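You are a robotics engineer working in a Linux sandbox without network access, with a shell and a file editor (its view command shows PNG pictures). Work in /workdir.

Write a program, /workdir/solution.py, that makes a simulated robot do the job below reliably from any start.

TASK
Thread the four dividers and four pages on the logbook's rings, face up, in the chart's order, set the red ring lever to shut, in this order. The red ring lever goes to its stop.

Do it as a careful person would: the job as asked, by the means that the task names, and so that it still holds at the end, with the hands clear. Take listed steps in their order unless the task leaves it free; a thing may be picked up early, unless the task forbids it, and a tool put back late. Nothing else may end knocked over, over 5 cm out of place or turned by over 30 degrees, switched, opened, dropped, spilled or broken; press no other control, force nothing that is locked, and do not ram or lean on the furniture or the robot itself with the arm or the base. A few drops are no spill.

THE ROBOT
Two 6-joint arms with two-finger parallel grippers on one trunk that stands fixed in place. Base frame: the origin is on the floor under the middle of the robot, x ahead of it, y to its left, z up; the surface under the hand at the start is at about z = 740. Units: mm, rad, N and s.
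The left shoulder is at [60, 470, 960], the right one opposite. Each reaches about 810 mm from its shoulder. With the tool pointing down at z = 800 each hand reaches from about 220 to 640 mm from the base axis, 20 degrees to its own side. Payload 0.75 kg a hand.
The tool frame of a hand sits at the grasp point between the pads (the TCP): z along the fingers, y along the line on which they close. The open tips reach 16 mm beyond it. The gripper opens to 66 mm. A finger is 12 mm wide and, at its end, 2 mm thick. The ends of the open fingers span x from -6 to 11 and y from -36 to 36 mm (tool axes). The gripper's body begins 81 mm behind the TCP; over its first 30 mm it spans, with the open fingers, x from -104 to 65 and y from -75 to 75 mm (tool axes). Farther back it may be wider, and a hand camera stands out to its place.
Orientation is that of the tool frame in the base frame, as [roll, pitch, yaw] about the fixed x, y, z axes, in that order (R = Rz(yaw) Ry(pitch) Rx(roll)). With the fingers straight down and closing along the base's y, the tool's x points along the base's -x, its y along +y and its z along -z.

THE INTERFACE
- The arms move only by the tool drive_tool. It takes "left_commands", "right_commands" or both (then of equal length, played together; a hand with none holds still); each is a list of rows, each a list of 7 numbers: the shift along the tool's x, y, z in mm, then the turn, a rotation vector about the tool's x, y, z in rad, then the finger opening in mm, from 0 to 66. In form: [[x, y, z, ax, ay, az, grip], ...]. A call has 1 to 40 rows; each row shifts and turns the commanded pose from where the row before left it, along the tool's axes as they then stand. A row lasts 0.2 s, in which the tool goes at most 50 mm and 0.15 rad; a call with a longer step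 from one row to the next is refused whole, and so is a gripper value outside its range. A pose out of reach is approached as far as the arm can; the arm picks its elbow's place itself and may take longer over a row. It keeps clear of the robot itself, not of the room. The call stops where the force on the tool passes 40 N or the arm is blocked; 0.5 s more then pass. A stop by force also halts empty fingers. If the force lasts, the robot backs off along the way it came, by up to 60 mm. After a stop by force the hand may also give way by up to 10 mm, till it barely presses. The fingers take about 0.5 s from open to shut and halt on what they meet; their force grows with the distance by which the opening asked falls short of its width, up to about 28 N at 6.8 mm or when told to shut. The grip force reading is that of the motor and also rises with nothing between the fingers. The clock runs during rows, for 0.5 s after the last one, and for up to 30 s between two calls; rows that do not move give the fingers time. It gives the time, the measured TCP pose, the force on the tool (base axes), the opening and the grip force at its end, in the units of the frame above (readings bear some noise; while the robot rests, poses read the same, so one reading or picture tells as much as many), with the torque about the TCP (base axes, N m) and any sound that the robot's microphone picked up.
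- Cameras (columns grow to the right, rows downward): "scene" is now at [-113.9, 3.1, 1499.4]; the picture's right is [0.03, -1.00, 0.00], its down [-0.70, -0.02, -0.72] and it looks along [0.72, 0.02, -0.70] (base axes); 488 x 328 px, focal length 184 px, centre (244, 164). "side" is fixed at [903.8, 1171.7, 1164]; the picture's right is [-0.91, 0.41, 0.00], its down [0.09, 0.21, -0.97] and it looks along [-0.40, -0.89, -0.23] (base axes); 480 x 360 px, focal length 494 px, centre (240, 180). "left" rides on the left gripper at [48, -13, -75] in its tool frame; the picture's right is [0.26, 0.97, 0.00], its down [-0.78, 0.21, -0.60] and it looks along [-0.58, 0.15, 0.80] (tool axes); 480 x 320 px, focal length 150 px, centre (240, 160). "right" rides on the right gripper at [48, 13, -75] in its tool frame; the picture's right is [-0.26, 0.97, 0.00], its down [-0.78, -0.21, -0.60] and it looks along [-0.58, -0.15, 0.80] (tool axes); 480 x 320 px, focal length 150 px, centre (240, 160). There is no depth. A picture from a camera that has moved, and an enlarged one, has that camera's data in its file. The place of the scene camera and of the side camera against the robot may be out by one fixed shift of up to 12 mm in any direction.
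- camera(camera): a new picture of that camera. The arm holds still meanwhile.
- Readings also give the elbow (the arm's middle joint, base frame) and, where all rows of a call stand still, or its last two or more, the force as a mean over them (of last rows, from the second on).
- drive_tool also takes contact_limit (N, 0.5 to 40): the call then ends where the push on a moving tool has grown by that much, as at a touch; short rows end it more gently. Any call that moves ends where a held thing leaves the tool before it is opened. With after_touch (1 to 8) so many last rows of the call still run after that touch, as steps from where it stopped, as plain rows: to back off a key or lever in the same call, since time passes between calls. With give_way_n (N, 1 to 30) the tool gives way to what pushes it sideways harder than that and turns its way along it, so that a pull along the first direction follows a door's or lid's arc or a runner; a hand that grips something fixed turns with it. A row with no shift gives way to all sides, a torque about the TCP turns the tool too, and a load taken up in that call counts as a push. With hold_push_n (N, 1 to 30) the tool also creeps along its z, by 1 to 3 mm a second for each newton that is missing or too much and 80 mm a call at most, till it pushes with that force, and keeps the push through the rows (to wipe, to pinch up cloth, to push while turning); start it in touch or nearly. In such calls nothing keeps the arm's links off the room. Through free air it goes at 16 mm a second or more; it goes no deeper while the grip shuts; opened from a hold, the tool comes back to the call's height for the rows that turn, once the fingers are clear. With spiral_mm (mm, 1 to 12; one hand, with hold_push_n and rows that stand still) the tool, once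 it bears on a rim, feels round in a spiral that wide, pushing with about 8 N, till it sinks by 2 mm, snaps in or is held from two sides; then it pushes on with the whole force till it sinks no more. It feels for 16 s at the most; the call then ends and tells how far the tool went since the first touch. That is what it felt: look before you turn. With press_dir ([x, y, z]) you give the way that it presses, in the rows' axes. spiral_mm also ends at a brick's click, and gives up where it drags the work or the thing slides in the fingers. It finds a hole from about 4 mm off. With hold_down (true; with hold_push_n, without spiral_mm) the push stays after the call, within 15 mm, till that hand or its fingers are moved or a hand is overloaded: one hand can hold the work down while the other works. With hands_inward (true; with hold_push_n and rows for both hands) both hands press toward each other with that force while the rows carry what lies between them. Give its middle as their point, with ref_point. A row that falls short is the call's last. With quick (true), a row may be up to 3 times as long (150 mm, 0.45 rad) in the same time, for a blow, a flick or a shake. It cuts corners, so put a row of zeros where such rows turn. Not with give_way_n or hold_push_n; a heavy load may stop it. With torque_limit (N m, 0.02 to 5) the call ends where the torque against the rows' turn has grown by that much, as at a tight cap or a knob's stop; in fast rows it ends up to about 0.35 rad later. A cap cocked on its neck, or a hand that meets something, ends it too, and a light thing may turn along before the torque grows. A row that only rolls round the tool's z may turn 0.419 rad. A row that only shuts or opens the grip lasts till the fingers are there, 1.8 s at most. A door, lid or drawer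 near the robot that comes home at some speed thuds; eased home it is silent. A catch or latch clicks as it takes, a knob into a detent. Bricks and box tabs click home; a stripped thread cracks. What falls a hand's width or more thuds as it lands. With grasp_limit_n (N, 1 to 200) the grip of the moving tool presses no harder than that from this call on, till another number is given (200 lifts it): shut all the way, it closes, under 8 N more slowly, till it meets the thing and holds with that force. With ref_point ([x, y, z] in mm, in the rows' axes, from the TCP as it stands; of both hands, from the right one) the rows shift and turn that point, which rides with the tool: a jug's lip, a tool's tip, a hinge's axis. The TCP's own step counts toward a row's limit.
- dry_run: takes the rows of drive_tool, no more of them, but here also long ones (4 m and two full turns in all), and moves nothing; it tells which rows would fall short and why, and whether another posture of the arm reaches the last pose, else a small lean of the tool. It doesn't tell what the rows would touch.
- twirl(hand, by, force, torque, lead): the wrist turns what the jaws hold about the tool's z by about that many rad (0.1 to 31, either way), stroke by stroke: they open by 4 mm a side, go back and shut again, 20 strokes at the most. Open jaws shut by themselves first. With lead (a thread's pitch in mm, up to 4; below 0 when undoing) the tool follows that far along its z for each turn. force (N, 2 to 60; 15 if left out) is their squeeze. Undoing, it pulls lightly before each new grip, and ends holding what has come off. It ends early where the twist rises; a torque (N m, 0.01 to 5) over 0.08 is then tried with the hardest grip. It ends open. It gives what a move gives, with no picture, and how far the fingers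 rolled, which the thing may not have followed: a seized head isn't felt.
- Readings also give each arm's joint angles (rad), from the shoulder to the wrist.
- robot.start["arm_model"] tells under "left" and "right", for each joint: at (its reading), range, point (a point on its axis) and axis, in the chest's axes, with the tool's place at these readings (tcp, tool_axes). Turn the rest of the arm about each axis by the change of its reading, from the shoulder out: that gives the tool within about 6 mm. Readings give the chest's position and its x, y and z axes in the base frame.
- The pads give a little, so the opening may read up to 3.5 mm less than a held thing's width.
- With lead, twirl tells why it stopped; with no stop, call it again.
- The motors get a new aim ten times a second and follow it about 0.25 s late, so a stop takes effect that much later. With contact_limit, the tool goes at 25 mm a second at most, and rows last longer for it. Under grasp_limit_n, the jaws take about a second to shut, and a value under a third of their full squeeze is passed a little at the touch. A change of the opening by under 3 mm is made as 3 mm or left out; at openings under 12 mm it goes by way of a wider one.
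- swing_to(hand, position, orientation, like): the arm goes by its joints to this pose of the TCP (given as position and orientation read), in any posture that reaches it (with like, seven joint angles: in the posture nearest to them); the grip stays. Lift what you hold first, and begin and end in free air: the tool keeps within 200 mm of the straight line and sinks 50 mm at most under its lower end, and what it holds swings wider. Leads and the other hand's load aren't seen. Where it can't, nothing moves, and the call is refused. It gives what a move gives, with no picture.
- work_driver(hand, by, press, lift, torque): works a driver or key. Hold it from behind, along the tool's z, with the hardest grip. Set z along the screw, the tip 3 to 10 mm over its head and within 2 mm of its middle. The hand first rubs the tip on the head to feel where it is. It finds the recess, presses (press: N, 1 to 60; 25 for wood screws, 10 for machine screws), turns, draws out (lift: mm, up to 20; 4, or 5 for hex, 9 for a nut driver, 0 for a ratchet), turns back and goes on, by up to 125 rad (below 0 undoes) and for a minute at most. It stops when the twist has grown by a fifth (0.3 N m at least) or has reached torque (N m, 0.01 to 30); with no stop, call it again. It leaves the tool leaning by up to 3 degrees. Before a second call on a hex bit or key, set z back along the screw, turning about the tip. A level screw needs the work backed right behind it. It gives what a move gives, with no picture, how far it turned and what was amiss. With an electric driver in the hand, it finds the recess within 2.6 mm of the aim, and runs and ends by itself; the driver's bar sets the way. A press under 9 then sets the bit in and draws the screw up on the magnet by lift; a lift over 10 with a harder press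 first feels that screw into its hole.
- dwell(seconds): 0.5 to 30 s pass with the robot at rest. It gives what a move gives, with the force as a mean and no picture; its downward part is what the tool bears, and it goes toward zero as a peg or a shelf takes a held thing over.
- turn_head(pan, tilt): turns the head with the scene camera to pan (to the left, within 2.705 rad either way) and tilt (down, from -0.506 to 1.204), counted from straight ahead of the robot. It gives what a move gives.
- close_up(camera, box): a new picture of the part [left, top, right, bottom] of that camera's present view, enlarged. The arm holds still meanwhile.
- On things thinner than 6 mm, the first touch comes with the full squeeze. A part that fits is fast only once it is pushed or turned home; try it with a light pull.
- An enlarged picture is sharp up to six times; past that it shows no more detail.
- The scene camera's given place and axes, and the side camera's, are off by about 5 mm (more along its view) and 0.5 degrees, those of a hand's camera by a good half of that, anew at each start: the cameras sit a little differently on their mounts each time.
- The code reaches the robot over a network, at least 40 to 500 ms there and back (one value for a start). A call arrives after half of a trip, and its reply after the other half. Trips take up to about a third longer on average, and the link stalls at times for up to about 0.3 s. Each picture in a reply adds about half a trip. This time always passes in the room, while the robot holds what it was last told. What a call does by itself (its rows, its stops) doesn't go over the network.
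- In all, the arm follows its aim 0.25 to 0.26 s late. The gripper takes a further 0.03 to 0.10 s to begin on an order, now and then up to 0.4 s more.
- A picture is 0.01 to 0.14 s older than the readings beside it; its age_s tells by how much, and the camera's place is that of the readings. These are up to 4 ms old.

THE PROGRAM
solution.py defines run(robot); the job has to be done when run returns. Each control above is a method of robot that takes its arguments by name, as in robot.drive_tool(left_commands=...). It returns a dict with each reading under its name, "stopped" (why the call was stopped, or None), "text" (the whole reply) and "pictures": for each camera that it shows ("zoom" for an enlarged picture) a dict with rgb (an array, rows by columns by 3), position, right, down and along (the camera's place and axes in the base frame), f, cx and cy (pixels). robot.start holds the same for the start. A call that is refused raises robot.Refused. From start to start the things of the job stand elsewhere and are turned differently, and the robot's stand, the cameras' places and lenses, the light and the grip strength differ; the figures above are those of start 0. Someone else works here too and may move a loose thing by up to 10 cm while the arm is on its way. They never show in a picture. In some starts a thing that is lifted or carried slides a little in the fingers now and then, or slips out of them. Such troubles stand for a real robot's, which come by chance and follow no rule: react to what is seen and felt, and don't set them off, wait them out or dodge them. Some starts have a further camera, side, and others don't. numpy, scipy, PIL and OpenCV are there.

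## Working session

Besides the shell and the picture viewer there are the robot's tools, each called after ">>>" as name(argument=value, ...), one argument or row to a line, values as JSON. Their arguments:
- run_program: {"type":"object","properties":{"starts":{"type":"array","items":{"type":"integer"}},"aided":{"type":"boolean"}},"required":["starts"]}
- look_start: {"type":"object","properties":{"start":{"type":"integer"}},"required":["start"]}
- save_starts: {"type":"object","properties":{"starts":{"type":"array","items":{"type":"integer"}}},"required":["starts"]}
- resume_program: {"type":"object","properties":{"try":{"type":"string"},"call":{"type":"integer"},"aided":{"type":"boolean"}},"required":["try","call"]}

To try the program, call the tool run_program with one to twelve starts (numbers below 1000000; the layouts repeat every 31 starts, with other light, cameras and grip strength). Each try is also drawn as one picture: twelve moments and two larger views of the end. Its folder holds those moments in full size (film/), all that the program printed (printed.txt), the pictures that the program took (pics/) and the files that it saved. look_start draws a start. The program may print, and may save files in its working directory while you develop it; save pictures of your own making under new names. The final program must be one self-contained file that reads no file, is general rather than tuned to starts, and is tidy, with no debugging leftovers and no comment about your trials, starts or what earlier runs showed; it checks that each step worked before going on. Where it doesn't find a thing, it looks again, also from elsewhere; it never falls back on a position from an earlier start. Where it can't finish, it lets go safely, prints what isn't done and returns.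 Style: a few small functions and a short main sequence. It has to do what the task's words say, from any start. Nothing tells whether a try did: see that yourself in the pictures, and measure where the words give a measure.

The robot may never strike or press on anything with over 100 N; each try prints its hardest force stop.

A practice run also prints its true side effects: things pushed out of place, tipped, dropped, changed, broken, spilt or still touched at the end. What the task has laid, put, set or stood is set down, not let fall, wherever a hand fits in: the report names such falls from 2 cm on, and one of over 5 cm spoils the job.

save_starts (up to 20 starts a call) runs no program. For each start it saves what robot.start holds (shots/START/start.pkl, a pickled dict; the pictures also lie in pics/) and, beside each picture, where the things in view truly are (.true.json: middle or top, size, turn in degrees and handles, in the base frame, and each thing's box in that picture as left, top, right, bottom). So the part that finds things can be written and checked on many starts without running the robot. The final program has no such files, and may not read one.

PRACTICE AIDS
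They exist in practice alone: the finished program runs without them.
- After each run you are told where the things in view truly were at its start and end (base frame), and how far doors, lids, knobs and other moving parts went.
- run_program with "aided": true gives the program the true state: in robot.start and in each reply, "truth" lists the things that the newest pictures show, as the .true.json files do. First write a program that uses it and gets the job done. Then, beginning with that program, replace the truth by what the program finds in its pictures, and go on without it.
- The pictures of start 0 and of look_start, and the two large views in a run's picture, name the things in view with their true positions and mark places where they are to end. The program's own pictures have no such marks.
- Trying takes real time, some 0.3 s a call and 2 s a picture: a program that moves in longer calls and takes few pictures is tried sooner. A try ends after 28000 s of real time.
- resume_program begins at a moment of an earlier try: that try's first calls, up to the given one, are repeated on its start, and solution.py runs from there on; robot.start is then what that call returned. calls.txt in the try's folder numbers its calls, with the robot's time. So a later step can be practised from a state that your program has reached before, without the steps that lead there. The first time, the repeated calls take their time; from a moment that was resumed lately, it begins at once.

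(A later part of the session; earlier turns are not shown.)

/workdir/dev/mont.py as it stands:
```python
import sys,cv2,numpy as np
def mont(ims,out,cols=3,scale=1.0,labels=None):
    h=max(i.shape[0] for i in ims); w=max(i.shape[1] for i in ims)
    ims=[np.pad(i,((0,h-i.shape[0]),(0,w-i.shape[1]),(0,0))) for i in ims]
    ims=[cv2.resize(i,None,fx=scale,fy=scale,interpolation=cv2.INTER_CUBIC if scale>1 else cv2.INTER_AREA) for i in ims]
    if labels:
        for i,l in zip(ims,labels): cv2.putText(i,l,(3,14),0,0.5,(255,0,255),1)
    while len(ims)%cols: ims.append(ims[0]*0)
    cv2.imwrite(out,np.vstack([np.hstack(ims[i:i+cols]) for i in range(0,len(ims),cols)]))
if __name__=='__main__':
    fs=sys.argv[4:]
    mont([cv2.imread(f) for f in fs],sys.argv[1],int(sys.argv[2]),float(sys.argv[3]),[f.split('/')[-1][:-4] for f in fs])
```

View /workdir/runs/059_start611838/film.png

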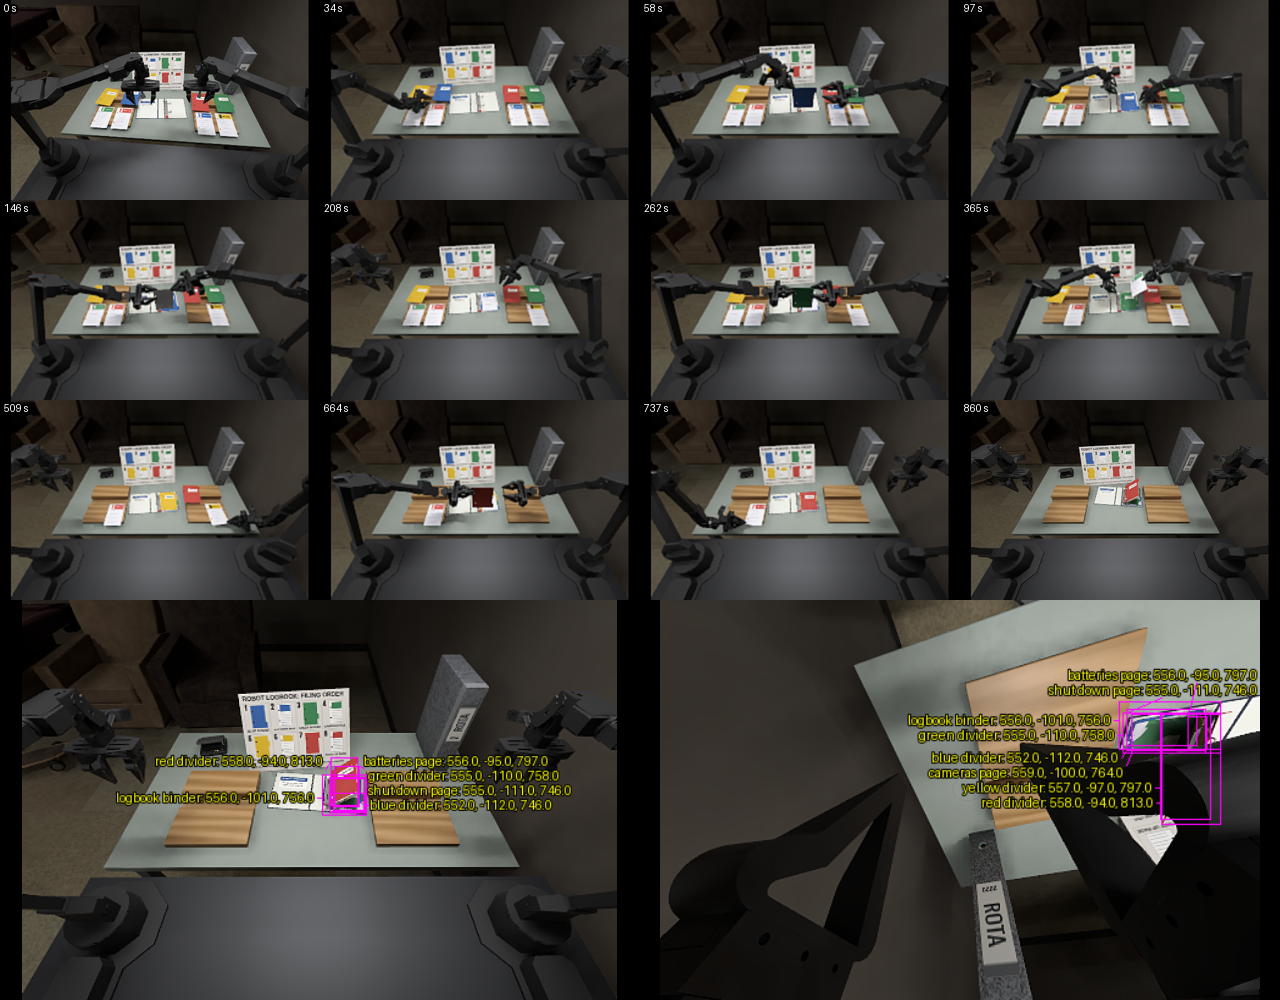

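```bash
cd /workdir && cat src/a_base.py src/b_arm.py
```

```text
"""File four dividers and four pages on the logbook's rings, then shut the rings.

Units are mm and rad, poses are 4 x 4 matrices. A sheet's frame has its origin between
its two holes, x toward its heading and z out of its face; the binder's frame lies
likewise between its two posts. The world frame is the base frame as the scene camera
sees it; each arm is calibrated against that by its own camera.
"""
from contextlib import suppress
from copy import deepcopy
from itertools import chain, product
from operator import itemgetter

import cv2
import numpy as np
from numpy.linalg import inv, norm
from scipy.spatial.transform import Rotation

TABLE = 740.0
LEVEL = {"binder": TABLE + 2.6, "page": TABLE + 21.7, "divider": TABLE + 47.0}
COLOURS = ("red", "yellow", "green", "blue")
TINT = {"white": (0, .3, .7), "dark": (-.3, -.4, -.3),
        "red": (1, -1, 0), "yellow": (0, 1, -1), "green": (-1, 1, 0), "blue": (-1, 0, 1)}
TIP = np.array([3.0, 0.0, 16.0])  # where the fingertips meet, in the tool frame


class Trouble(Exception):
    """A step did not work."""


# ---------------------------------------------------------------- geometry

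def turn(vector):
    return cv2.Rodrigues(np.array(vector, float))[0]


def turn_vector(matrix):
    return Rotation.from_matrix(matrix[:3, :3]).as_rotvec()


def swivel(start, end):
    """The least turn that takes one direction to the other."""
    axis = np.cross(start, end)
    return turn(axis / (norm(axis) + 1e-12) * np.arctan2(norm(axis), np.dot(start, end)))


def frame(place=(0, 0, 0), axes=np.eye(3)):
    pose = np.eye(4)
    pose[:3, :3], pose[:3, 3] = axes, place
    return pose


def step(twist):
    return frame(twist[:3], turn(twist[3:6]))


def twist_of(pose):
    return np.r_[pose[:3, 3], turn_vector(pose)]


def span(first, second):
    """By how many mm two poses differ, for things the size of a sheet."""
    twist = twist_of(inv(first) @ second)
    return max(norm(twist[:3]), 80 * norm(twist[3:]))


def flat(x, y, yaw, z=0.0):
    return frame((x, y, z), turn([0, 0, yaw]))


def put(pose, points):
    return np.asarray(points, float) @ pose[:3, :3].T + pose[:3, 3]


def grid(*spans):
    return np.stack(np.meshgrid(*[np.linspace(*span) for span in spans]), -1).reshape(-1, len(spans))


def tool_at(tip, heading, pitch, roll):
    """The tool pose with the fingertips at tip. Angles are in degrees; at a roll of 0
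    the tool's y points up, at 180 down, and at 90 its x points up."""
    heading, pitch, roll = np.radians([heading, pitch, roll])
    level = np.array([[0, 0, 1], [1, 0, 0], [0, 1, 0]], float)
    axes = turn([0, 0, heading]) @ turn([0, pitch, 0]) @ level @ turn([0, 0, roll])
    return frame(tip, axes) @ frame(-TIP)


# ---------------------------------------------------------------- fitting outlines to pictures

def white_balance(rgb):
    """The gains that give the lightest pixels short of overexposure the usual colour of paper."""
    pixels = rgb[rgb.max(2) < 250]
    lightest = pixels[pixels.min(1) >= np.percentile(pixels.min(1), 97)]
    return np.float32((224, 220, 210)) / np.median(lightest, 0)


class View:
    """A picture and its camera, colour-balanced by itself or like an earlier view of that camera.
    Pixels that are not free are left out of every fit."""

    def __init__(self, picture, like=None):
        axes = np.column_stack([picture[key] for key in ("right", "down", "along")])
        self.pose = frame(picture["position"], Rotation.from_matrix(axes).as_matrix())
        self.f, self.centre = picture["f"], np.array([picture["cx"], picture["cy"]])
        self.rgb = cv2.GaussianBlur(picture["rgb"].astype(np.float32), (0, 0), .7)
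        self.gains = like.gains if like else white_balance(self.rgb)
        self.rgb *= self.gains
        self.size = np.array(self.rgb.shape[1::-1])
        self.free = np.ones(self.rgb.shape[:2], np.float32)

    def pixel(self, points, pose=None):
        pose = self.pose if pose is None else pose
        local = (np.asarray(points, float) - pose[:3, 3]) @ pose[:3, :3]
        return self.centre + self.f * local[..., :2] / np.maximum(local[..., 2:], .01)

    def hide(self, points, margin=4):
        """Leave out the part of the picture that a thing with these points covers."""
        points = points[put(inv(self.pose), points)[:, 2] > 5]
        if len(points) > 2:
            hull = cv2.convexHull(self.pixel(points).astype(np.int32))
            cv2.polylines(cv2.fillConvexPoly(self.free, hull, 0), [hull], True, 0, 2 * margin)


def sample(image, pixels):
    """The image's values at a 2-d grid of pixel places; zero outside it."""
    at = (np.clip(pixels, -99, 9999) - .5).astype(np.float32)
    return cv2.remap(image, at[..., 0], at[..., 1], cv2.INTER_LINEAR)


def edge_line(corners, tint, gap=6.0):
    """Rows of (point, tangent, tint) along a line that has this tint on its left."""
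    corners = np.array([(*corner, 0)[:3] for corner in corners], float)
    rows = []
    for a, b in zip(corners, corners[1:]):
        count = max(1, int(norm(b - a) / gap))
        rows += [np.r_[a + (b - a) * (k + .5) / count, (b - a) / norm(b - a), TINT[tint]]
                 for k in range(count)]
    return np.array(rows)


def edge_box(x0, x1, y0, y1, tint, gap=6.0):
    return edge_line([(x0, y0), (x1, y0), (x1, y1), (x0, y1), (x0, y0)], tint, gap)


def hole_rim(tint):
    angles = np.linspace(0, -2 * np.pi, 17)
    return edge_line(4 * np.c_[np.cos(angles), np.sin(angles)], tint)


def punched(edges, rim):
    return np.concatenate([edges] + [placed(frame(hole), rim) for hole in HOLES])


def placed(pose, edges):
    return np.c_[put(pose, edges[:, :3]), edges[:, 3:6] @ pose[:3, :3].T, edges[:, 6:]]


def showing(view, poses, edges):
    """How well the edges show at each of these camera poses."""
    at, ahead = (view.pixel((points - poses[:, None, :3, 3]) @ poses[:, :3, :3], np.eye(4))
                 for points in (edges[..., :3], edges[..., :3] + edges[..., 3:6]))
    length = norm(ahead - at, axis=2, keepdims=True) + 1e-9
    across = 3 * (ahead - at)[..., ::-1] * [-1, 1] / length
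    drop = ((sample(view.rgb, at - across) - sample(view.rgb, at + across)) * edges[..., 6:]).sum(2)
    free = sample(view.free, at - across) * sample(view.free, at + across)
    return (np.clip(drop, -40, 40) * free * np.minimum(length[..., 0], .2)).sum(1)


def match_edges(view, pose, edges, reach):
    """Seek each edge point's step within reach pixels: (found, pixel, normal, in view)."""
    at = view.pixel(edges[:, :3], pose)
    along = view.pixel(edges[:, :3] + .2 * edges[:, 3:6], pose) - at
    along /= norm(along, axis=1, keepdims=True) + 1e-9
    normal = along[:, ::-1] * [-1, 1]
    offsets = np.arange(-reach - 1, reach + 1.1, .5)
    places = at[:, None] + offsets[:, None] * normal[:, None]
    colour = sum(sample(view.rgb, places + k * along[:, None]) for k in (-1, 0, 1)) / 3
    free = sample(view.free, places) > .99
    drop = ((colour[:, :-2] - colour[:, 2:]) * edges[:, None, 6:]).sum(2)
    before, here, after = drop[:, :-2], drop[:, 1:-1], drop[:, 2:]
    peak = (here >= before) & (here > after) & (here > 4) & free[:, :-4] & free[:, 4:]
    offsets = offsets[2:-2]
    best = np.arange(len(at)), (here * peak * np.exp(-.5 * (offsets / (reach + 1)) ** 2)).argmax(1)
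    bend = np.minimum(before[best] - 2 * here[best] + after[best], -1e-6)
    offset = offsets[best[1]] + .25 * (before[best] - after[best]) / bend
    return peak[best], at + offset[:, None] * normal, normal, free[:, free.shape[1] // 2]


class Fit:
    """Fit numbers x, expected within their spread about zero, so that model(x), a list of
    (view, camera pose, edges), lies on the pictures."""

    def __init__(self, model, spread, reaches=(10, 7, 4, 2, 2), start=0):
        spread = np.array(spread, float)
        self.x = np.zeros(len(spread)) + start
        for reach in reaches:
            matches = [match_edges(*part, reach) for part in model(self.x)]

            def misfit(x):
                return np.concatenate([
                    ((view.pixel(edges[ok, :3], pose) - pixel[ok]) * normal[ok]).sum(1)
                    for (view, pose, edges), (ok, pixel, normal, _) in zip(model(x), matches)])

            now = misfit(self.x)
            slopes = np.column_stack([(misfit(self.x + d / 1e3) - now) * 1e3 for d in np.diag(spread)])
            change = np.zeros(len(spread))
            for scale in np.geomspace(1.5 * reach, max(.8, reach / 3), 6):
                weight = (1 + ((now + slopes @ change) / scale) ** 2) ** -2 / (.3 + reach / 4) ** 2
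                firmness = slopes.T @ (slopes * weight[:, None]) + np.eye(len(spread))
                change = -np.linalg.solve(firmness, slopes.T @ (weight * now) + self.x / spread)
            self.x = self.x + change * spread
        self.seen = np.concatenate([match[3] for match in matches])
        self.near = np.concatenate([match[0] for match in matches])
        self.hit = self.near.copy()
        self.hit[self.near] = abs(misfit(self.x)) < 1.2
        self.share = (self.hit & self.seen).sum() / max(self.seen.sum(), 1)
        self.covariance = inv(firmness) * np.outer(spread, spread)


def seek(model, spread, count=1500, reaches=(10, 8, 5, 3, 2, 2)):
    """The best of several fits, started from the most promising of many guesses."""
    def scores(guesses):
        shown = 0
        for parts in zip(*map(model, guesses)):
            views, poses, edges = zip(*parts)
            shown += showing(views[0], np.array(poses), edges[0] if edges[0] is edges[1] else np.array(edges))
        return shown / (1 + norm(np.divide(guesses, spread), axis=1) ** 2 / 100)

    guesses = np.random.default_rng(0).normal(size=(count, len(spread))) * spread
    promise = np.concatenate([scores(some) for some in np.array_split(guesses, count // 250)])
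    fits = [Fit(model, spread, reaches, x) for x in (0, *guesses[promise.argsort()[-count // 500:]])]
    return fits[scores([fit.x for fit in fits]).argmax()]


def outline_of(kind, colour):
    if kind == "page":
        return np.r_[edge_box(-85.5, 85.5, -98, 10, "white"), edge_box(44, 79.5, -94, -11, colour)]
    if kind == "divider":
        return edge_box(-85.5, 85.5, -98, 20, colour)
    return np.concatenate([edge_box(-92, 92, *span, "white")
                           for span in ((-107.2, 42.8), (49, 92.5), (99, 247))])


BINDER = ("binder", "white")
SHEETS = [(kind, colour) for kind in ("divider", "page") for colour in COLOURS]
OUTLINE = {thing: outline_of(*thing) for thing in SHEETS + [BINDER]}
TAB_AT_FOOT = ("divider", "blue")
LEFT_EDGE = {"page": 10, "divider": 20}
HOLES = np.array([(-40.0, 0, 0), (40.0, 0, 0)])
POSTS = HOLES + (0, 0, 30)  # their tips

# ---------------------------------------------------------------- the arms

def finger_outline(opening):
    lines = []
    for s in (1, -1):
        y = opening / 2
        back = [(14.85, s * (y + 17.6), -19), (7.8, s * (y + 2.1), 16)]
        pad = [(7.8, s * y, 16), (-1.95, s * y, 16), (-20.4, s * (y + 5.1), -34)]
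        lines += [edge_line(line[::s], "dark", 1.7) for line in (back, pad)]
    return np.concatenate(lines)


class Arm:
    """One arm. Its readings are off by some degrees, so it is steered through a model of
    those errors that is fitted anew whenever its camera has found where the hand truly is."""

    JOINTS = [0, 1, 3, 4, 5, 6]
    # joint offsets, joint sag per N m, shift and turn of the base, shift and turn of the tool
    SPREAD = np.repeat([.05, .01, 5, .005, 2.5, .005], [6, 6, 3, 3, 3, 3])
    DRIFT = np.repeat([.004, 0, 0, 0, .7, .003], [6, 6, 3, 3, 3, 3])

    def __init__(self, robot, side):
        self.robot, self.side, self.sign = robot, side, 1 if side == "left" else -1
        start, model = robot.start, robot.start["arm_model"][side]
        chest = frame(start["chest position"])
        self.points = put(chest, model["point"])[self.JOINTS]
        self.axes = np.array(model["axis"])[self.JOINTS]
        self.axes /= norm(self.axes, axis=1, keepdims=True)
        self.zero = np.array(model["at"])[self.JOINTS]
        self.limits = np.array(model["range"])[self.JOINTS].T + [[.03], [-.03]]
        axes = Rotation.from_matrix(np.array(model["tool_axes"]).T).as_matrix()
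        self.home = chest @ frame(model["tcp"], axes)
        self.errors, self.doubt = np.zeros(len(self.SPREAD)), np.diag(self.SPREAD ** 2)
        self.slack = np.array([[3, 22, 5, 6, 8, 3], [3, 8, 5, 1, 0, 3]]) / 1e3
        self.opening, self.empty_width = 66, 0
        self.note(start)
        self.aim = self.reading
        view = self.whole = View(start["pictures"][side])
        self.given_mount, fingers = inv(self.reading) @ view.pose, finger_outline(self.width)
        fit = Fit(lambda x: [(view, frame(x) @ self.given_mount, fingers)], [3] * 3, (14, 10, 7, 4, 2, 2))
        self.mount = frame(fit.x) @ self.given_mount

    def note(self, reply):
        value = {key[len(self.side) + 1:]: reply[key] for key in reply if key.startswith(self.side)}
        self.q, self.width = np.array(value["joint angles"])[self.JOINTS], value["width"]
        self.force = np.array(value["force"])  # debug
        self.read(frame(value["position"], Rotation.from_euler("xyz", value["orientation"]).as_matrix()))

    def read(self, pose):
        self.reading, self.q = pose, self.solve(pose, self.q, true=False)[0]

    def chain(self, q):
        """The tool's pose as it would be read, and each joint's point and axis."""
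        pose, points, axes = np.eye(4), [], []
        for point, axis, angle in zip(self.points, self.axes, q - self.zero):
            points.append(pose[:3, :3] @ point + pose[:3, 3])
            axes.append(pose[:3, :3] @ axis)
            bend = turn(axis * angle)
            pose = pose @ frame(point - bend @ point, bend)
        return pose @ self.home, np.array(points), np.array(axes)

    def loads(self, q):
        """Roughly the torque of the arm's weight on each joint, in N m."""
        pose, points, axes = self.chain(q)
        weights = ((points[2], 8, 2), (points[4], 7, 3), (put(pose, (-10, 0, -110)), 10, 6))
        torque = np.zeros(6)
        for centre, weight, count in weights:
            lever = (centre - points) / 1e3
            torque[:count] += (weight * (axes[:, 1] * lever[:, 0] - axes[:, 0] * lever[:, 1]))[:count]
        return torque

    def true_at(self, q, errors=None, loads=None):
        errors = self.errors if errors is None else errors
        loads = self.loads(q) if loads is None else loads
        return step(errors[12:18]) @ self.chain(q + errors[:6] + errors[6:12] * loads)[0] @ step(errors[18:])

    @property
    def pose(self):
        return self.true_at(self.q)

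    def solve(self, goal, q, true=True):
        """Joint readings near q that bring the tool to the goal, and by how much they miss it."""
        for _ in range(40):
            pose, points, axes = self.chain(q)
            pose = self.true_at(q) if true else pose
            miss = np.r_[goal[:3, 3] - pose[:3, 3], 200 * turn_vector(goal[:3, :3] @ pose[:3, :3].T)]
            if norm(miss) < .02:
                break
            slopes = np.r_[np.cross(axes, pose[:3, 3] - points).T, 200 * axes.T]
            change = np.linalg.solve(slopes.T @ slopes + 25 * np.eye(6), slopes.T @ miss)
            q = np.clip(q + change * min(1, .4 / abs(change).max()), *self.limits)
        return q, norm(miss)

    def posture(self, goal):
        """Joint readings for the goal with the wrist bent the way it is at the start, or None."""
        for roll in (0, 1.5, -1.5):
            q, miss = self.solve(goal, np.array([.4, .3, 1.8, roll, 1, -roll]))
            if miss < .5 and q[4] > .15 and q[2] > .45:
                return q
        return None

    def is_near(self, goal):
        """Whether the arm gets to the goal without rolling its wrist far round."""
        q = self.posture(goal)
        return q is not None and abs(q - self.q).max() < 1.5

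    def commands(self, postures):
        aims = [self.aim] + [self.chain(q)[0] for q in postures]
        rows = [[*twist_of(inv(a) @ b).tolist(), float(self.opening)] for a, b in zip(aims, aims[1:])]
        return {self.side + "_commands": rows}

    def play(self, postures):
        for first in range(0, len(postures), 40):
            some = postures[first:first + 40]
            reply = self.robot.drive_tool(**self.commands(some))
            self.note(reply)
            self.aim = self.chain(some[-1])[0]
            if reply["stopped"] or "out of reach" in reply["text"]:
                self.aim = self.reading
                raise Trouble(f"the {self.side} arm was stopped: {reply['stopped'] or 'out of reach'}")

    def anchor(self):
        """Set the aim outright, since moves are relative and one that fell short leaves it unknown."""
        angles = Rotation.from_matrix(self.aim[:3, :3]).as_euler("xyz")
        self.note(self.robot.swing_to(hand=self.side, position=self.aim[:3, 3].tolist(),
                                      orientation=angles.tolist(), like=np.insert(self.q, 2, 0).tolist()))

    def reaches(self, *goals):
        """Whether the arm can take these poses in turn without meeting the robot itself."""
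        postures = [self.posture(goal) for goal in goals]
        if any(q is None for q in postures):
            return False
        way = [*np.linspace(self.aimed(), postures[0], 20), *postures[1:]]
        return "short" not in self.robot.dry_run(**self.commands(way))["text"]

    def next_posture(self, goal, q):
        q, miss = self.solve(goal, q)
        if miss > 1:
            raise Trouble(f"a way is out of the {self.side} arm's reach")
        return q

    def aimed(self):
        return self.solve(self.aim, self.q, true=False)[0]

    def swing(self, goal):
        """Go to the goal by the joints."""
        first, last = self.aimed(), self.posture(goal)
        if last is None:
            raise Trouble(f"a pose is out of the {self.side} arm's reach")
        way = [self.chain(q)[0] for q in np.linspace(first, last, 9)]
        steps = np.array([twist_of(inv(a) @ b) for a, b in zip(way, way[1:])])
        count = 8 * max(norm(steps[:, :3], axis=1).max() / 42, norm(steps[:, 3:], axis=1).max() / .13)
        self.play(np.linspace(first, last, int(count) + 2)[1:])

    def go(self, *goals, pace=30):
        """Go straight through the goals, by pace mm a row."""
        postures = [self.aimed()]
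        for goal in goals:
            pose = self.true_at(postures[-1])
            twist = twist_of(inv(pose) @ goal)
            count = int(max(norm(twist[:3]) / pace, norm(twist[3:]) / min(.12, pace / 200))) + 1
            for share in np.linspace(0, 1, count + 1)[1:]:
                postures.append(self.next_posture(pose @ step(twist * share), postures[-1]))
        self.play(postures[1:])

    def glide(self, *goals, pace=3):
        """Follow a short way closely: aim each joint ahead by the slack that friction leaves it."""
        postures, q = [], self.q
        for goal in goals:
            target = self.next_posture(goal, q)
            way = np.sign(target - q) * (abs(target - q) > .0012)
            index = (way > 0).astype(int), np.arange(6)
            count = int(max(span(self.true_at(q), goal) / pace, abs(target - q).max() / .04)) + 1
            postures += list(np.linspace(q, target, count + 1)[1:] + way * self.slack[index])
            q = target
        self.play(postures + postures[-1:] * 2 + [q + (self.slack[1] - self.slack[0]) / 2])
        self.slack[index] = np.clip(self.slack[index] + .5 * way * (q - self.q), -.01, .035)

    def settle(self, goal, within, tries=3, pace=10):
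        for _ in range(tries):
            if span(self.pose, goal) > within:
                self.glide(goal, pace=pace)

    def jaws(self, opening):
        self.opening = opening
        self.play([self.aimed()] * 2)

    @property
    def holds(self):
        return self.opening == 0 and self.width > self.empty_width + .08
```

```bash
cd /workdir && cat src/c_see.py src/d_room.py; cat dev/z.py; cat dev/mk.sh; cat dev/e12.py
```

```text
# ---------------------------------------------------------------- seeing

# hue, its play and the least saturation
HUES = {"red": (4, 13, .35), "yellow": (52, 13, .5), "green": (132, 30, .22), "blue": (217, 25, .3)}


def coloured(view, colour):
    hue, richness, light = cv2.split(cv2.cvtColor(view.rgb / 255, cv2.COLOR_RGB2HSV))
    middle, play, least = HUES[colour]
    return view.free * (abs((hue - middle + 180) % 360 - 180) < play) * (richness > least) * (light > .15)


def has_colour(view, thing, poses):
    """For each pose, whether the picture has the thing's colour where it belongs."""
    if thing == BINDER:
        return np.ones(len(poses), bool)
    mask = cv2.dilate(coloured(view, thing[1]), np.ones((5, 5)))

    def filled(x0, x1):
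        spots = grid((x0, x1, 2), (-80, -20, 4), (0, 0, 1), (1, 1, 1)) @ np.transpose(poses, (0, 2, 1))
        return sample(mask, view.pixel(spots[..., :3])).mean(1) > .6

    return filled(56, 68) & ~filled(-60, 0) if thing[0] == "page" else filled(-60, 0)


def blobs(view, colour):
    mask = cv2.morphologyEx(coloured(view, colour).astype(np.uint8), cv2.MORPH_CLOSE, np.ones((3, 3)))
    found = cv2.findContours(mask, cv2.RETR_EXTERNAL, cv2.CHAIN_APPROX_NONE)[0]
    return [blob[:, 0] for blob in sorted(found, key=cv2.contourArea, reverse=True) if len(blob) > 15]


def chart_spots(view):
    """Where the chart draws the sheets on its paper: dividers in full colour, pages with a header."""
    paper = view.rgb.min(2) > np.maximum(.68 * view.rgb.max(2), .35 * np.percentile(view.rgb, 99))
    spots = {}
    for colour in COLOURS:
        drawn = []
        for blob in blobs(view, colour):
            inside = cv2.fillConvexPoly(np.zeros(paper.shape, np.uint8), cv2.convexHull(blob), 1)
            around = cv2.dilate(inside, np.ones((9, 9))) > cv2.dilate(inside, np.ones((5, 5)))
            if paper[around].mean() > .75 and view.free[around].all():
                drawn.append((blob[:, 0].mean(), blob[:, 1].min()))
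        spots.update(zip((("divider", colour), ("page", colour)), drawn))
    return spots


def box_around(view, point, zoom):
    half = view.size / zoom / 2
    middle = np.clip(view.pixel(point), half, view.size - half)
    return np.r_[middle - half, middle + half].tolist()


def apart(first, second):
    """How far a sheet's holes are at one pose from where they are at the other."""
    return norm((put(first, HOLES) - put(second, HOLES))[:, :2], axis=1).max()


def fit_lying(view, thing, guess):
    """How well a lying thing's outline fits near the guess, with no kind of edge missing, and its pose."""
    fit = seek(lambda x: [(view, inv(guess @ flat(*x)) @ view.pose, OUTLINE[thing])],
               (8, 8, .08), 2000, (5, 3, 2, 2))
    kinds = np.unique(abs(OUTLINE[thing][:, 3:]), axis=0, return_inverse=True)[1].ravel()
    expected = np.maximum(np.bincount(kinds, fit.seen), np.bincount(kinds) / 2)
    return min(fit.share, *np.bincount(kinds, fit.near) / expected), guess @ flat(*fit.x)


def likely_places(view, thing):
    """The two best poses for the thing in a picture of the whole table."""
    spots = grid((220, 700, 41), (-600, 600, 101), (-.6, .6, 13))
    guesses = np.tile(flat(0, 0, 0, LEVEL[thing[0]]), (len(spots), 1, 1))
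    guesses[:, :2, 3], guesses[:, :3, :3] = spots[:, :2], Rotation.from_rotvec(spots * (0, 0, 1)).as_matrix()
    batches = [some[has_colour(view, thing, some)] for some in np.array_split(guesses, 20)]
    scores = [showing(view, inv(some) @ view.pose, OUTLINE[thing][::4]) if len(some) else [] for some in batches]
    best = np.concatenate(batches)[np.concatenate(scores).argsort()[-6:]]
    fits = [fit_lying(view, thing, guess) for guess in best]
    return [pose for _, pose in sorted(fits, key=itemgetter(0), reverse=True)[:2]]


def lies_at(view, thing, pose):
    fit = Fit(lambda x: [(view, view.pose, placed(pose @ flat(*x), OUTLINE[thing]))], (5, 5, .05), (5, 3, 2))
    debug("target", round(fit.share, 2), fit.x)
    return fit.share > .65 and apart(pose, pose @ flat(*fit.x)) < 5


class Scene:
    """The scene camera, and the places of the things as it has seen them."""

    TILT = .87

    def __init__(self, robot):
        self.robot, self.correction, self.places = robot, np.eye(4), {}
        robot.turn_head(pan=0, tilt=self.TILT)
        self.whole = View(robot.camera(camera="scene")["pictures"]["scene"])

    def view(self, point, zoom):
        reply = self.robot.close_up(camera="scene", box=box_around(self.whole, point, zoom))
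        view = View(reply["pictures"]["zoom"], self.whole)
        view.pose = view.pose @ self.correction
        return view

    def edges(self):
        return np.concatenate([placed(pose, OUTLINE[thing]) for thing, pose in self.places.items()])

    def check(self, thing, guess, least=.6):
        """The thing's pose if it lies near the guess, else None; and the picture."""
        view = self.view(put(guess, OUTLINE[thing][:, :3].mean(0)), 5)
        share, pose = fit_lying(view, thing, guess)
        debug("check", thing, round(share, 2), twist_of(inv(guess) @ pose)[[0, 1, 5]] * [1, 1, 57], show=[(view, view.pose, placed(pose, OUTLINE[thing]))])
        return (pose if share >= least and has_colour(view, thing, [pose]).all() else None), view

    def overview(self, pan, point=(430, 0, TABLE), zoom=1.5):
        self.robot.turn_head(pan=pan, tilt=self.TILT)
        view = self.view(point, zoom)
        self.robot.turn_head(pan=0, tilt=self.TILT)
        return view

    def find(self, thing, overviews=(), least=.6):
        """Seek the thing in these pictures, then in new ones with the head turned this way and that."""
        for overview in chain(overviews, map(self.overview, (0, .4, -.4))):
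            for guess in likely_places(overview, thing):
                pose, view = self.check(thing, guess, least)
                if pose is not None:
                    self.places[thing] = pose
                    return view
        raise Trouble(f"the {thing[1]} {thing[0]} is not to be seen")

    def locate(self, thing):
        """Look where the thing is now: where it was, or else anywhere."""
        pose = self.check(thing, self.places[thing])[0] if thing in self.places else None
        if pose is None:
            self.find(thing)
        else:
            self.places[thing] = pose
        return self.places[thing]

    def survey(self):
        """Find everything. Outlines fit only loosely till the camera's pose is corrected."""
        overview, views = self.overview(0), {}
        for things in (SHEETS, [BINDER]):
            views.update({thing: self.find(thing, [overview], .3) for thing in things})
            self.true_up(views)

    def true_up(self, views):
        """Correct the camera's pose by the things' known sizes and heights, given a view of each."""
        def poses(x):
            return {thing: self.places[thing] @ flat(*move) for thing, move in zip(views, x[6:].reshape(-1, 3))}

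        fit = Fit(lambda x: [(views[thing], views[thing].pose @ step(x), placed(pose, OUTLINE[thing]))
                             for thing, pose in poses(x).items()],
                  [7] * 3 + [.008] * 3 + [30, 30, .1] * len(views), (5, 3, 2, 2))
        self.places.update(poses(fit.x))
        self.correction = self.correction @ step(fit.x)
        for view in views.values():
            view.pose = view.pose @ step(fit.x)
        debug("survey", twist_of(self.correction) * [1, 1, 1, 57, 57, 57], fit.share)

    def read_chart(self):
        """The sheets as the chart behind the binder shows them, in two rows of four."""
        for pan in (0, .2, -.2):
            view = self.overview(pan, (780, 30, TABLE + 130), 2.2)
            for thing, pose in self.places.items():
                view.hide(put(pose, OUTLINE[thing][:, :3]), 1)
            spots = chart_spots(view)
            if len(spots) == len(SHEETS):
                rows = sorted(spots, key=lambda thing: spots[thing][1])
                return sorted(rows[:4], key=spots.get) + sorted(rows[4:], key=spots.get)
        raise Trouble("the chart cannot be read")


def hand_view(arm, point=None):
    """A picture from the hand's camera with its fingers left out, enlarged about the point if given."""
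    if point is None:
        picture = arm.robot.camera(camera=arm.side)["pictures"][arm.side]
    else:
        arm.whole.pose = arm.pose @ arm.mount
        picture = arm.robot.close_up(camera=arm.side, box=box_around(arm.whole, point, 2))["pictures"]["zoom"]
    view = View(picture, arm.whole)
    arm.read(view.pose @ inv(arm.given_mount))
    view.pose = arm.pose @ arm.mount
    fingers = put(arm.pose, hand_points(arm.sign, arm.width)[0])
    view.hide(fingers[::2])
    view.hide(fingers[1::2])
    return view


def fix_hand(arm, scene, sheet=None):
    """Find where the hand truly is from the things that its camera sees past the held sheet.
    Gives the picture, or None if it does not match them."""
    view, loads = hand_view(arm), arm.loads(arm.q)
    view.free[cv2.dilate(view.rgb.max(2), np.ones((9, 9))) < 70] = 0
    if sheet:
        view.hide(sheet.outline(), 10)
    play, edges = np.linalg.cholesky(arm.doubt + np.diag(arm.DRIFT ** 2)), scene.edges()
    fit = seek(lambda x: [(view, arm.true_at(arm.q, arm.errors + play @ x, loads) @ arm.mount, edges)],
               np.ones(len(play)))
    pose = arm.true_at(arm.q, arm.errors + play @ fit.x)  # debug
    debug("fix", arm.side, twist_of(inv(arm.pose) @ pose) * [1, 1, 1, 57, 57, 57], round(norm(fit.x), 1), fit.hit.sum(), fit.seen.sum(), show=[(view, pose @ arm.mount, scene.edges())])
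    if fit.hit.sum() < (100 if sheet else 25) or norm(fit.x) > 10 * fit.share - 3:
        return None
    arm.errors, arm.doubt = arm.errors + play @ fit.x, play @ fit.covariance @ play.T
    view.pose = arm.pose @ arm.mount
    return view


def fit_hole(views, middle, rim):
    shifts = grid(*[(-6, 6, 9)] * 3)
    poses = inv([middle @ frame(shift) for shift in shifts])
    start = shifts[sum(showing(view, poses @ view.pose, rim) for view in views).argmax()]
    return Fit(lambda x: [(view, view.pose, placed(middle @ frame(x), rim)) for view in views],
               [4] * 3, (3, 2, 2), start)


class HeldSheet:
    """A sheet pinched by one hand, which has just shut on it where it was at this pose."""

    def __init__(self, thing, arm, pose):
        self.thing, self.arm, self.seen_well = thing, arm, False
        self.held = inv(arm.pose @ frame(TIP)) @ pose  # seen from the fingertips
        self.flatten()

    def flatten(self):
        """Take it to lie flat in the plane between the pads."""
        self.held = frame(axes=swivel(self.held[:3, 2], (0, -self.arm.sign, 0))) @ self.held
        self.held[1, 3], self.bend = 0, np.zeros(6)

    def pose(self):
        return self.arm.pose @ frame(TIP) @ self.held

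    def tool_for(self, pose):
        return pose @ inv(frame(TIP) @ self.held)

    def drooping(self):
        """How it sits in the right hand's fingers when it is held out flat."""
        return frame(axes=turn([.28 * (self.thing[0] == "page"), 0, 0])) @ self.held

    def bent(self, rows, more=0):
        """The rows with their points moved as the sheet is bent. They sag and draw in a little;
        a page whose ends sag droops less as a whole, and one that twists also leans."""
        bend, out = self.bend + more, rows[:, :2] + (0, 44)
        u, v = (out / (85, 54)).T
        wings = 1.5 * np.hypot(u, .4) - .6
        sag = np.c_[wings, u * v, v * v, wings * v, u ** 3, wings - u * u] @ bend
        out = out * (1 - .6 * sag ** 2 / (out ** 2).sum(1))[:, None]
        points = np.c_[out + (0, 34), sag] @ turn([.0105 * bend[0], .014 * bend[1], 0]) - (0, 78, 0)
        return np.c_[points, rows[:, 3:]]

    def outline(self):
        return put(self.pose(), self.bent(OUTLINE[self.thing][:, :3]))

    def fit_to(self, views, edges, spread, count, least):
        """Find how it has slid and turned in the fingers (six numbers) and how it is bent (six)."""
        fingertips, pose = self.arm.pose @ frame(TIP), self.pose()

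        def slipped(x):
            return frame(fingertips[:3, 3]) @ step(x) @ frame(-fingertips[:3, 3]) @ pose

        def model(x):
            back, shape = inv(slipped(x)), self.bent(edges, x[6:])
            return [(view, back @ view.pose, shape) for view in views]

        fit = seek(model, spread * (1 if self.thing[0] == "page" else np.repeat((1, .5, .01), (3, 3, 6))), count)
        debug("sheet", fit.x * np.repeat([1, 57, 1], [3, 3, 6]), round(fit.share, 2), show=model(fit.x))
        if fit.share < least:
            raise Trouble("it is not to be seen in the fingers")
        self.held, self.bend = inv(fingertips) @ slipped(fit.x), self.bend + fit.x[6:]
        return fit.share

    def locate(self, scene):
        """Find the hanging sheet, seen from behind, as a patch of the colour that its middle has."""
        view = scene.view(put(self.pose(), (0, -44, 0)), 3)
        middle = view.pixel(put(self.pose(), grid((-50, 10, 5), (-70, -20, 5), (0, 0, 1))))
        unlike = norm(view.rgb - np.median(sample(view.rgb, middle[None])[0], 0), axis=2)
        view.rgb = np.dstack([120 - 120 * np.exp(-unlike / 80)] * 3)
        edges = punched(edge_box(-85, 85, -97.5, LEFT_EDGE[self.thing[0]] - .5, "white"), hole_rim("white"))
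        self.fit_to([view], edges, np.array([.7, 6, 6, .25, .08, .25] + [1.5] * 6), 12000, .62)

    def find_holes(self, scene, watcher):
        """Where the two holes are, as the scene camera and the other hand's camera see them.
        The binder's place is brought up to date as well."""
        binder, kind = scene.places[BINDER], self.thing[0]
        views = [scene.view(put(binder, (10, 0, 30)), 6), hand_view(watcher, put(binder, (0, 15, 25)))]
        behind = deepcopy(views)
        for view in behind:
            view.hide(self.outline(), 8)
        fit = seek(lambda x: [(view, inv(binder @ flat(*x[:3])) @ view.pose @ step(x[3:] * k), OUTLINE[BINDER])
                              for k, view in enumerate(behind)],
                   [5, 5, .03] + [1] * 3 + [.005] * 3, 1000, (7, 4, 2, 2))
        if fit.share < .7:
            raise Trouble("the binder is not where it was seen")
        scene.places[BINDER], views[1].pose = binder @ flat(*fit.x[:3]), views[1].pose @ step(fit.x[3:])
        debug("binder", fit.x[:6], round(fit.share, 2))
        rim = hole_rim("white" if kind == "page" else self.thing[1])
        edges = punched(OUTLINE[self.thing], rim[::2])
        share = self.fit_to(views, edges, np.array([3, 3, 3, .1, .06, .04, 9, 5, 3, 3, 4, 6]), 4000, .45)
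        middles = [self.pose() @ frame(middle) for middle in self.bent(HOLES)]
        fits = [fit_hole(views, middle, rim) for middle in middles]
        debug("rims", np.ravel([f.x for f in fits]), [f.hit.reshape(2, -1).sum(1).tolist() for f in fits])
        plain = [fit.hit.reshape(2, -1).sum(1).min() > 5 and norm(fit.x) < 18 * (1 - share) + 1 for fit in fits]
        self.seen_well = share > .7 or all(plain)
        return np.array([put(middle, fit.x * seen) for middle, fit, seen in zip(middles, fits, plain)])

# ---------------------------------------------------------------- keeping clear

def hand_points(sign, opening):
    """Points all over the fingers and the gripper's body, in the tool frame."""
    across, out, back, side = grid((0, 1, 5), (0, 1, 5), (0, 1, 20), (-1, 1, 2)).T
    back = 96 * back ** 1.5
    x0, x1 = np.maximum(-2 - .37 * back, -28), np.minimum(8 + .2 * back, 23)
    y0, y1 = np.minimum(.1 * back, 5), np.minimum(2 + .44 * back, 26)
    fingers = np.c_[x0 + (x1 - x0) * across, side * (opening / 2 + y0 + (y1 - y0) * out), 16 - back]
    rail = grid((-22, 18, 4), (-75, 75, 25), (-105, -80, 3))
    camera = grid((40, 65, 2), (-10, 10, 3), (-97, -77, 3)) - (0, 14 * sign, 0)
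    bracket = grid((-112, 18, 8), (-24, 24, 3), (-140, -100, 3))
    wrist = grid((-30, 30, 3), (-30, 30, 3), (-230, -140, 5))
    return fingers, np.r_[rail, camera, bracket, wrist]


def gap_to(points, boxes):
    """The least distance of the points from boxes given as (pose, low corner, high corner)."""
    gaps = []
    for pose, low, high in boxes:
        local = put(inv(pose), points)
        out = np.maximum(low - local, local - high)
        gaps.append((norm(np.maximum(out, 0), axis=1) + np.minimum(out.max(1), 0)).min())
    return min(gaps)


def sheet_box(kind, pose):
    return (pose, (-86, -98, -1), (86, 10, 0)) if kind == "page" else (pose, (-86, -98, -2), (86, 20, 0))


def rings_box(binder):
    return binder, (-100, -10, 0), (70, 60, 55)


def rack_boxes(page):
    """The wooden block under a page, the one for the divider behind it, and their base."""
    return [(page, (-63.5, -117, -22), (95, 19, -1)), (page, (141, -117, -22), (263, 19, 23)),
            (page, (95, -117, -22), (141, 19, -14))]


FURNITURE = [(np.eye(4), (190, -900, 0), (1200, 900, TABLE)), (np.eye(4), (-300, -560, 0), (180, 560, 833))]
# z.py RUN cols scale calls... : enlarged pictures of a final-file run
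import sys,cv2,numpy as np; sys.path.insert(0,'dev')
from pics import index
from mont import mont
calls,zc,zs=index(sys.argv[1]); ns=[int(a) for a in sys.argv[4:]]
mont([(255*(cv2.imread(zs[zc.index(n)])/255.)**.8).astype(np.uint8) for n in ns],'/tmp/a.png',int(sys.argv[2]),float(sys.argv[3]),list(map(str,ns)))
#!/bin/sh
# mk.sh experiment.py [extra line]
cd /workdir; cat src/[a-y]*.py dev/harness.py $1 > solution.py; echo "$2" >> solution.py; python3 -m py_compile solution.py
SNAP = False
def lever_snap(job, goal):
    r = job.left.robot; B = job.places[BINDER]
    r.camera(camera='right')
    if r.truth: debug('lever', put(inv(B) @ job.right.pose, TIP), job.right.force, r.truth['red ring lever'].get('now'), r.truth['logbook binder']['centre'], r.truth['logbook binder']['yaw'])
exp = main_run
```

```bash
cd /workdir && ls runs/059_start611838/pics | tail -32; export OPENBLAS_NUM_THREADS=1; python3 dev/z.py runs/059_start611838 4 0.8 514 521 522 523 548 550 552 553 || cat dev/pics.py
```

```text
554_zoom.json
554_zoom.png
559_zoom.json
559_zoom.png
560_zoom.json
560_zoom.png
562_zoom.json
562_zoom.png
563_zoom.json
563_zoom.png
565_zoom.json
565_zoom.png
566_zoom.json
566_zoom.png
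572_zoom.json
572_zoom.png
573_zoom.json
573_zoom.png
574_zoom.json
574_zoom.png
577_right.json
577_right.png
579_right.json
579_right.png
600_zoom.json
600_zoom.png
602_zoom.json
602_zoom.png
604_zoom.json
604_zoom.png
605_zoom.json
605_zoom.png
# pics.py RUN : list the program's own camera pictures by call number (final-file runs)
import sys,glob,json,numpy as np
def index(run):
    calls=[l.split() for l in open(f'runs/{run}/calls.txt') if l[0].isdigit()]
    zc=[int(c[0]) for c in calls if c[3]=='close_up']
    zs=sorted(glob.glob(f'runs/{run}/pics/*_zoom.png'),key=lambda p:int(p.split('/')[-1].split('_')[0]))
    return calls,zc,zs
if __name__=='__main__':
    calls,zc,zs=index(sys.argv[1]); print(len(zc),len(zs))
    print(' '.join(c[0]+c[3][:2] for c in calls[int(sys.argv[2]):int(sys.argv[3])] if c[3]!='drive_tool'))Traceback (most recent call last):
  File "/workdir/dev/z.py", line 5, in <module>
    calls,zc,zs=index(sys.argv[1]); ns=[int(a) for a in sys.argv[4:]]
                ~~~~~^^^^^^^^^^^^^
  File "/workdir/dev/pics.py", line 4, in index
    calls=[l.split() for l in open(f'runs/{run}/calls.txt') if l[0].isdigit()]
                              ~~~~^^^^^^^^^^^^^^^^^^^^^^^^^
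FileNotFoundError: [Errno 2] No such file or directory: 'runs/runs/059_start611838/calls.txt'
```

```bash
cd /workdir && export OPENBLAS_NUM_THREADS=1; d=runs/059_start611838/pics; python3 dev/mont.py /tmp/a.png 3 1.0 $d/565_zoom.png $d/573_zoom.png $d/574_zoom.png $d/577_right.png $d/579_right.png $d/600_zoom.png $d/604_zoom.png $d/605_zoom.png
```

```text
(no output)
```

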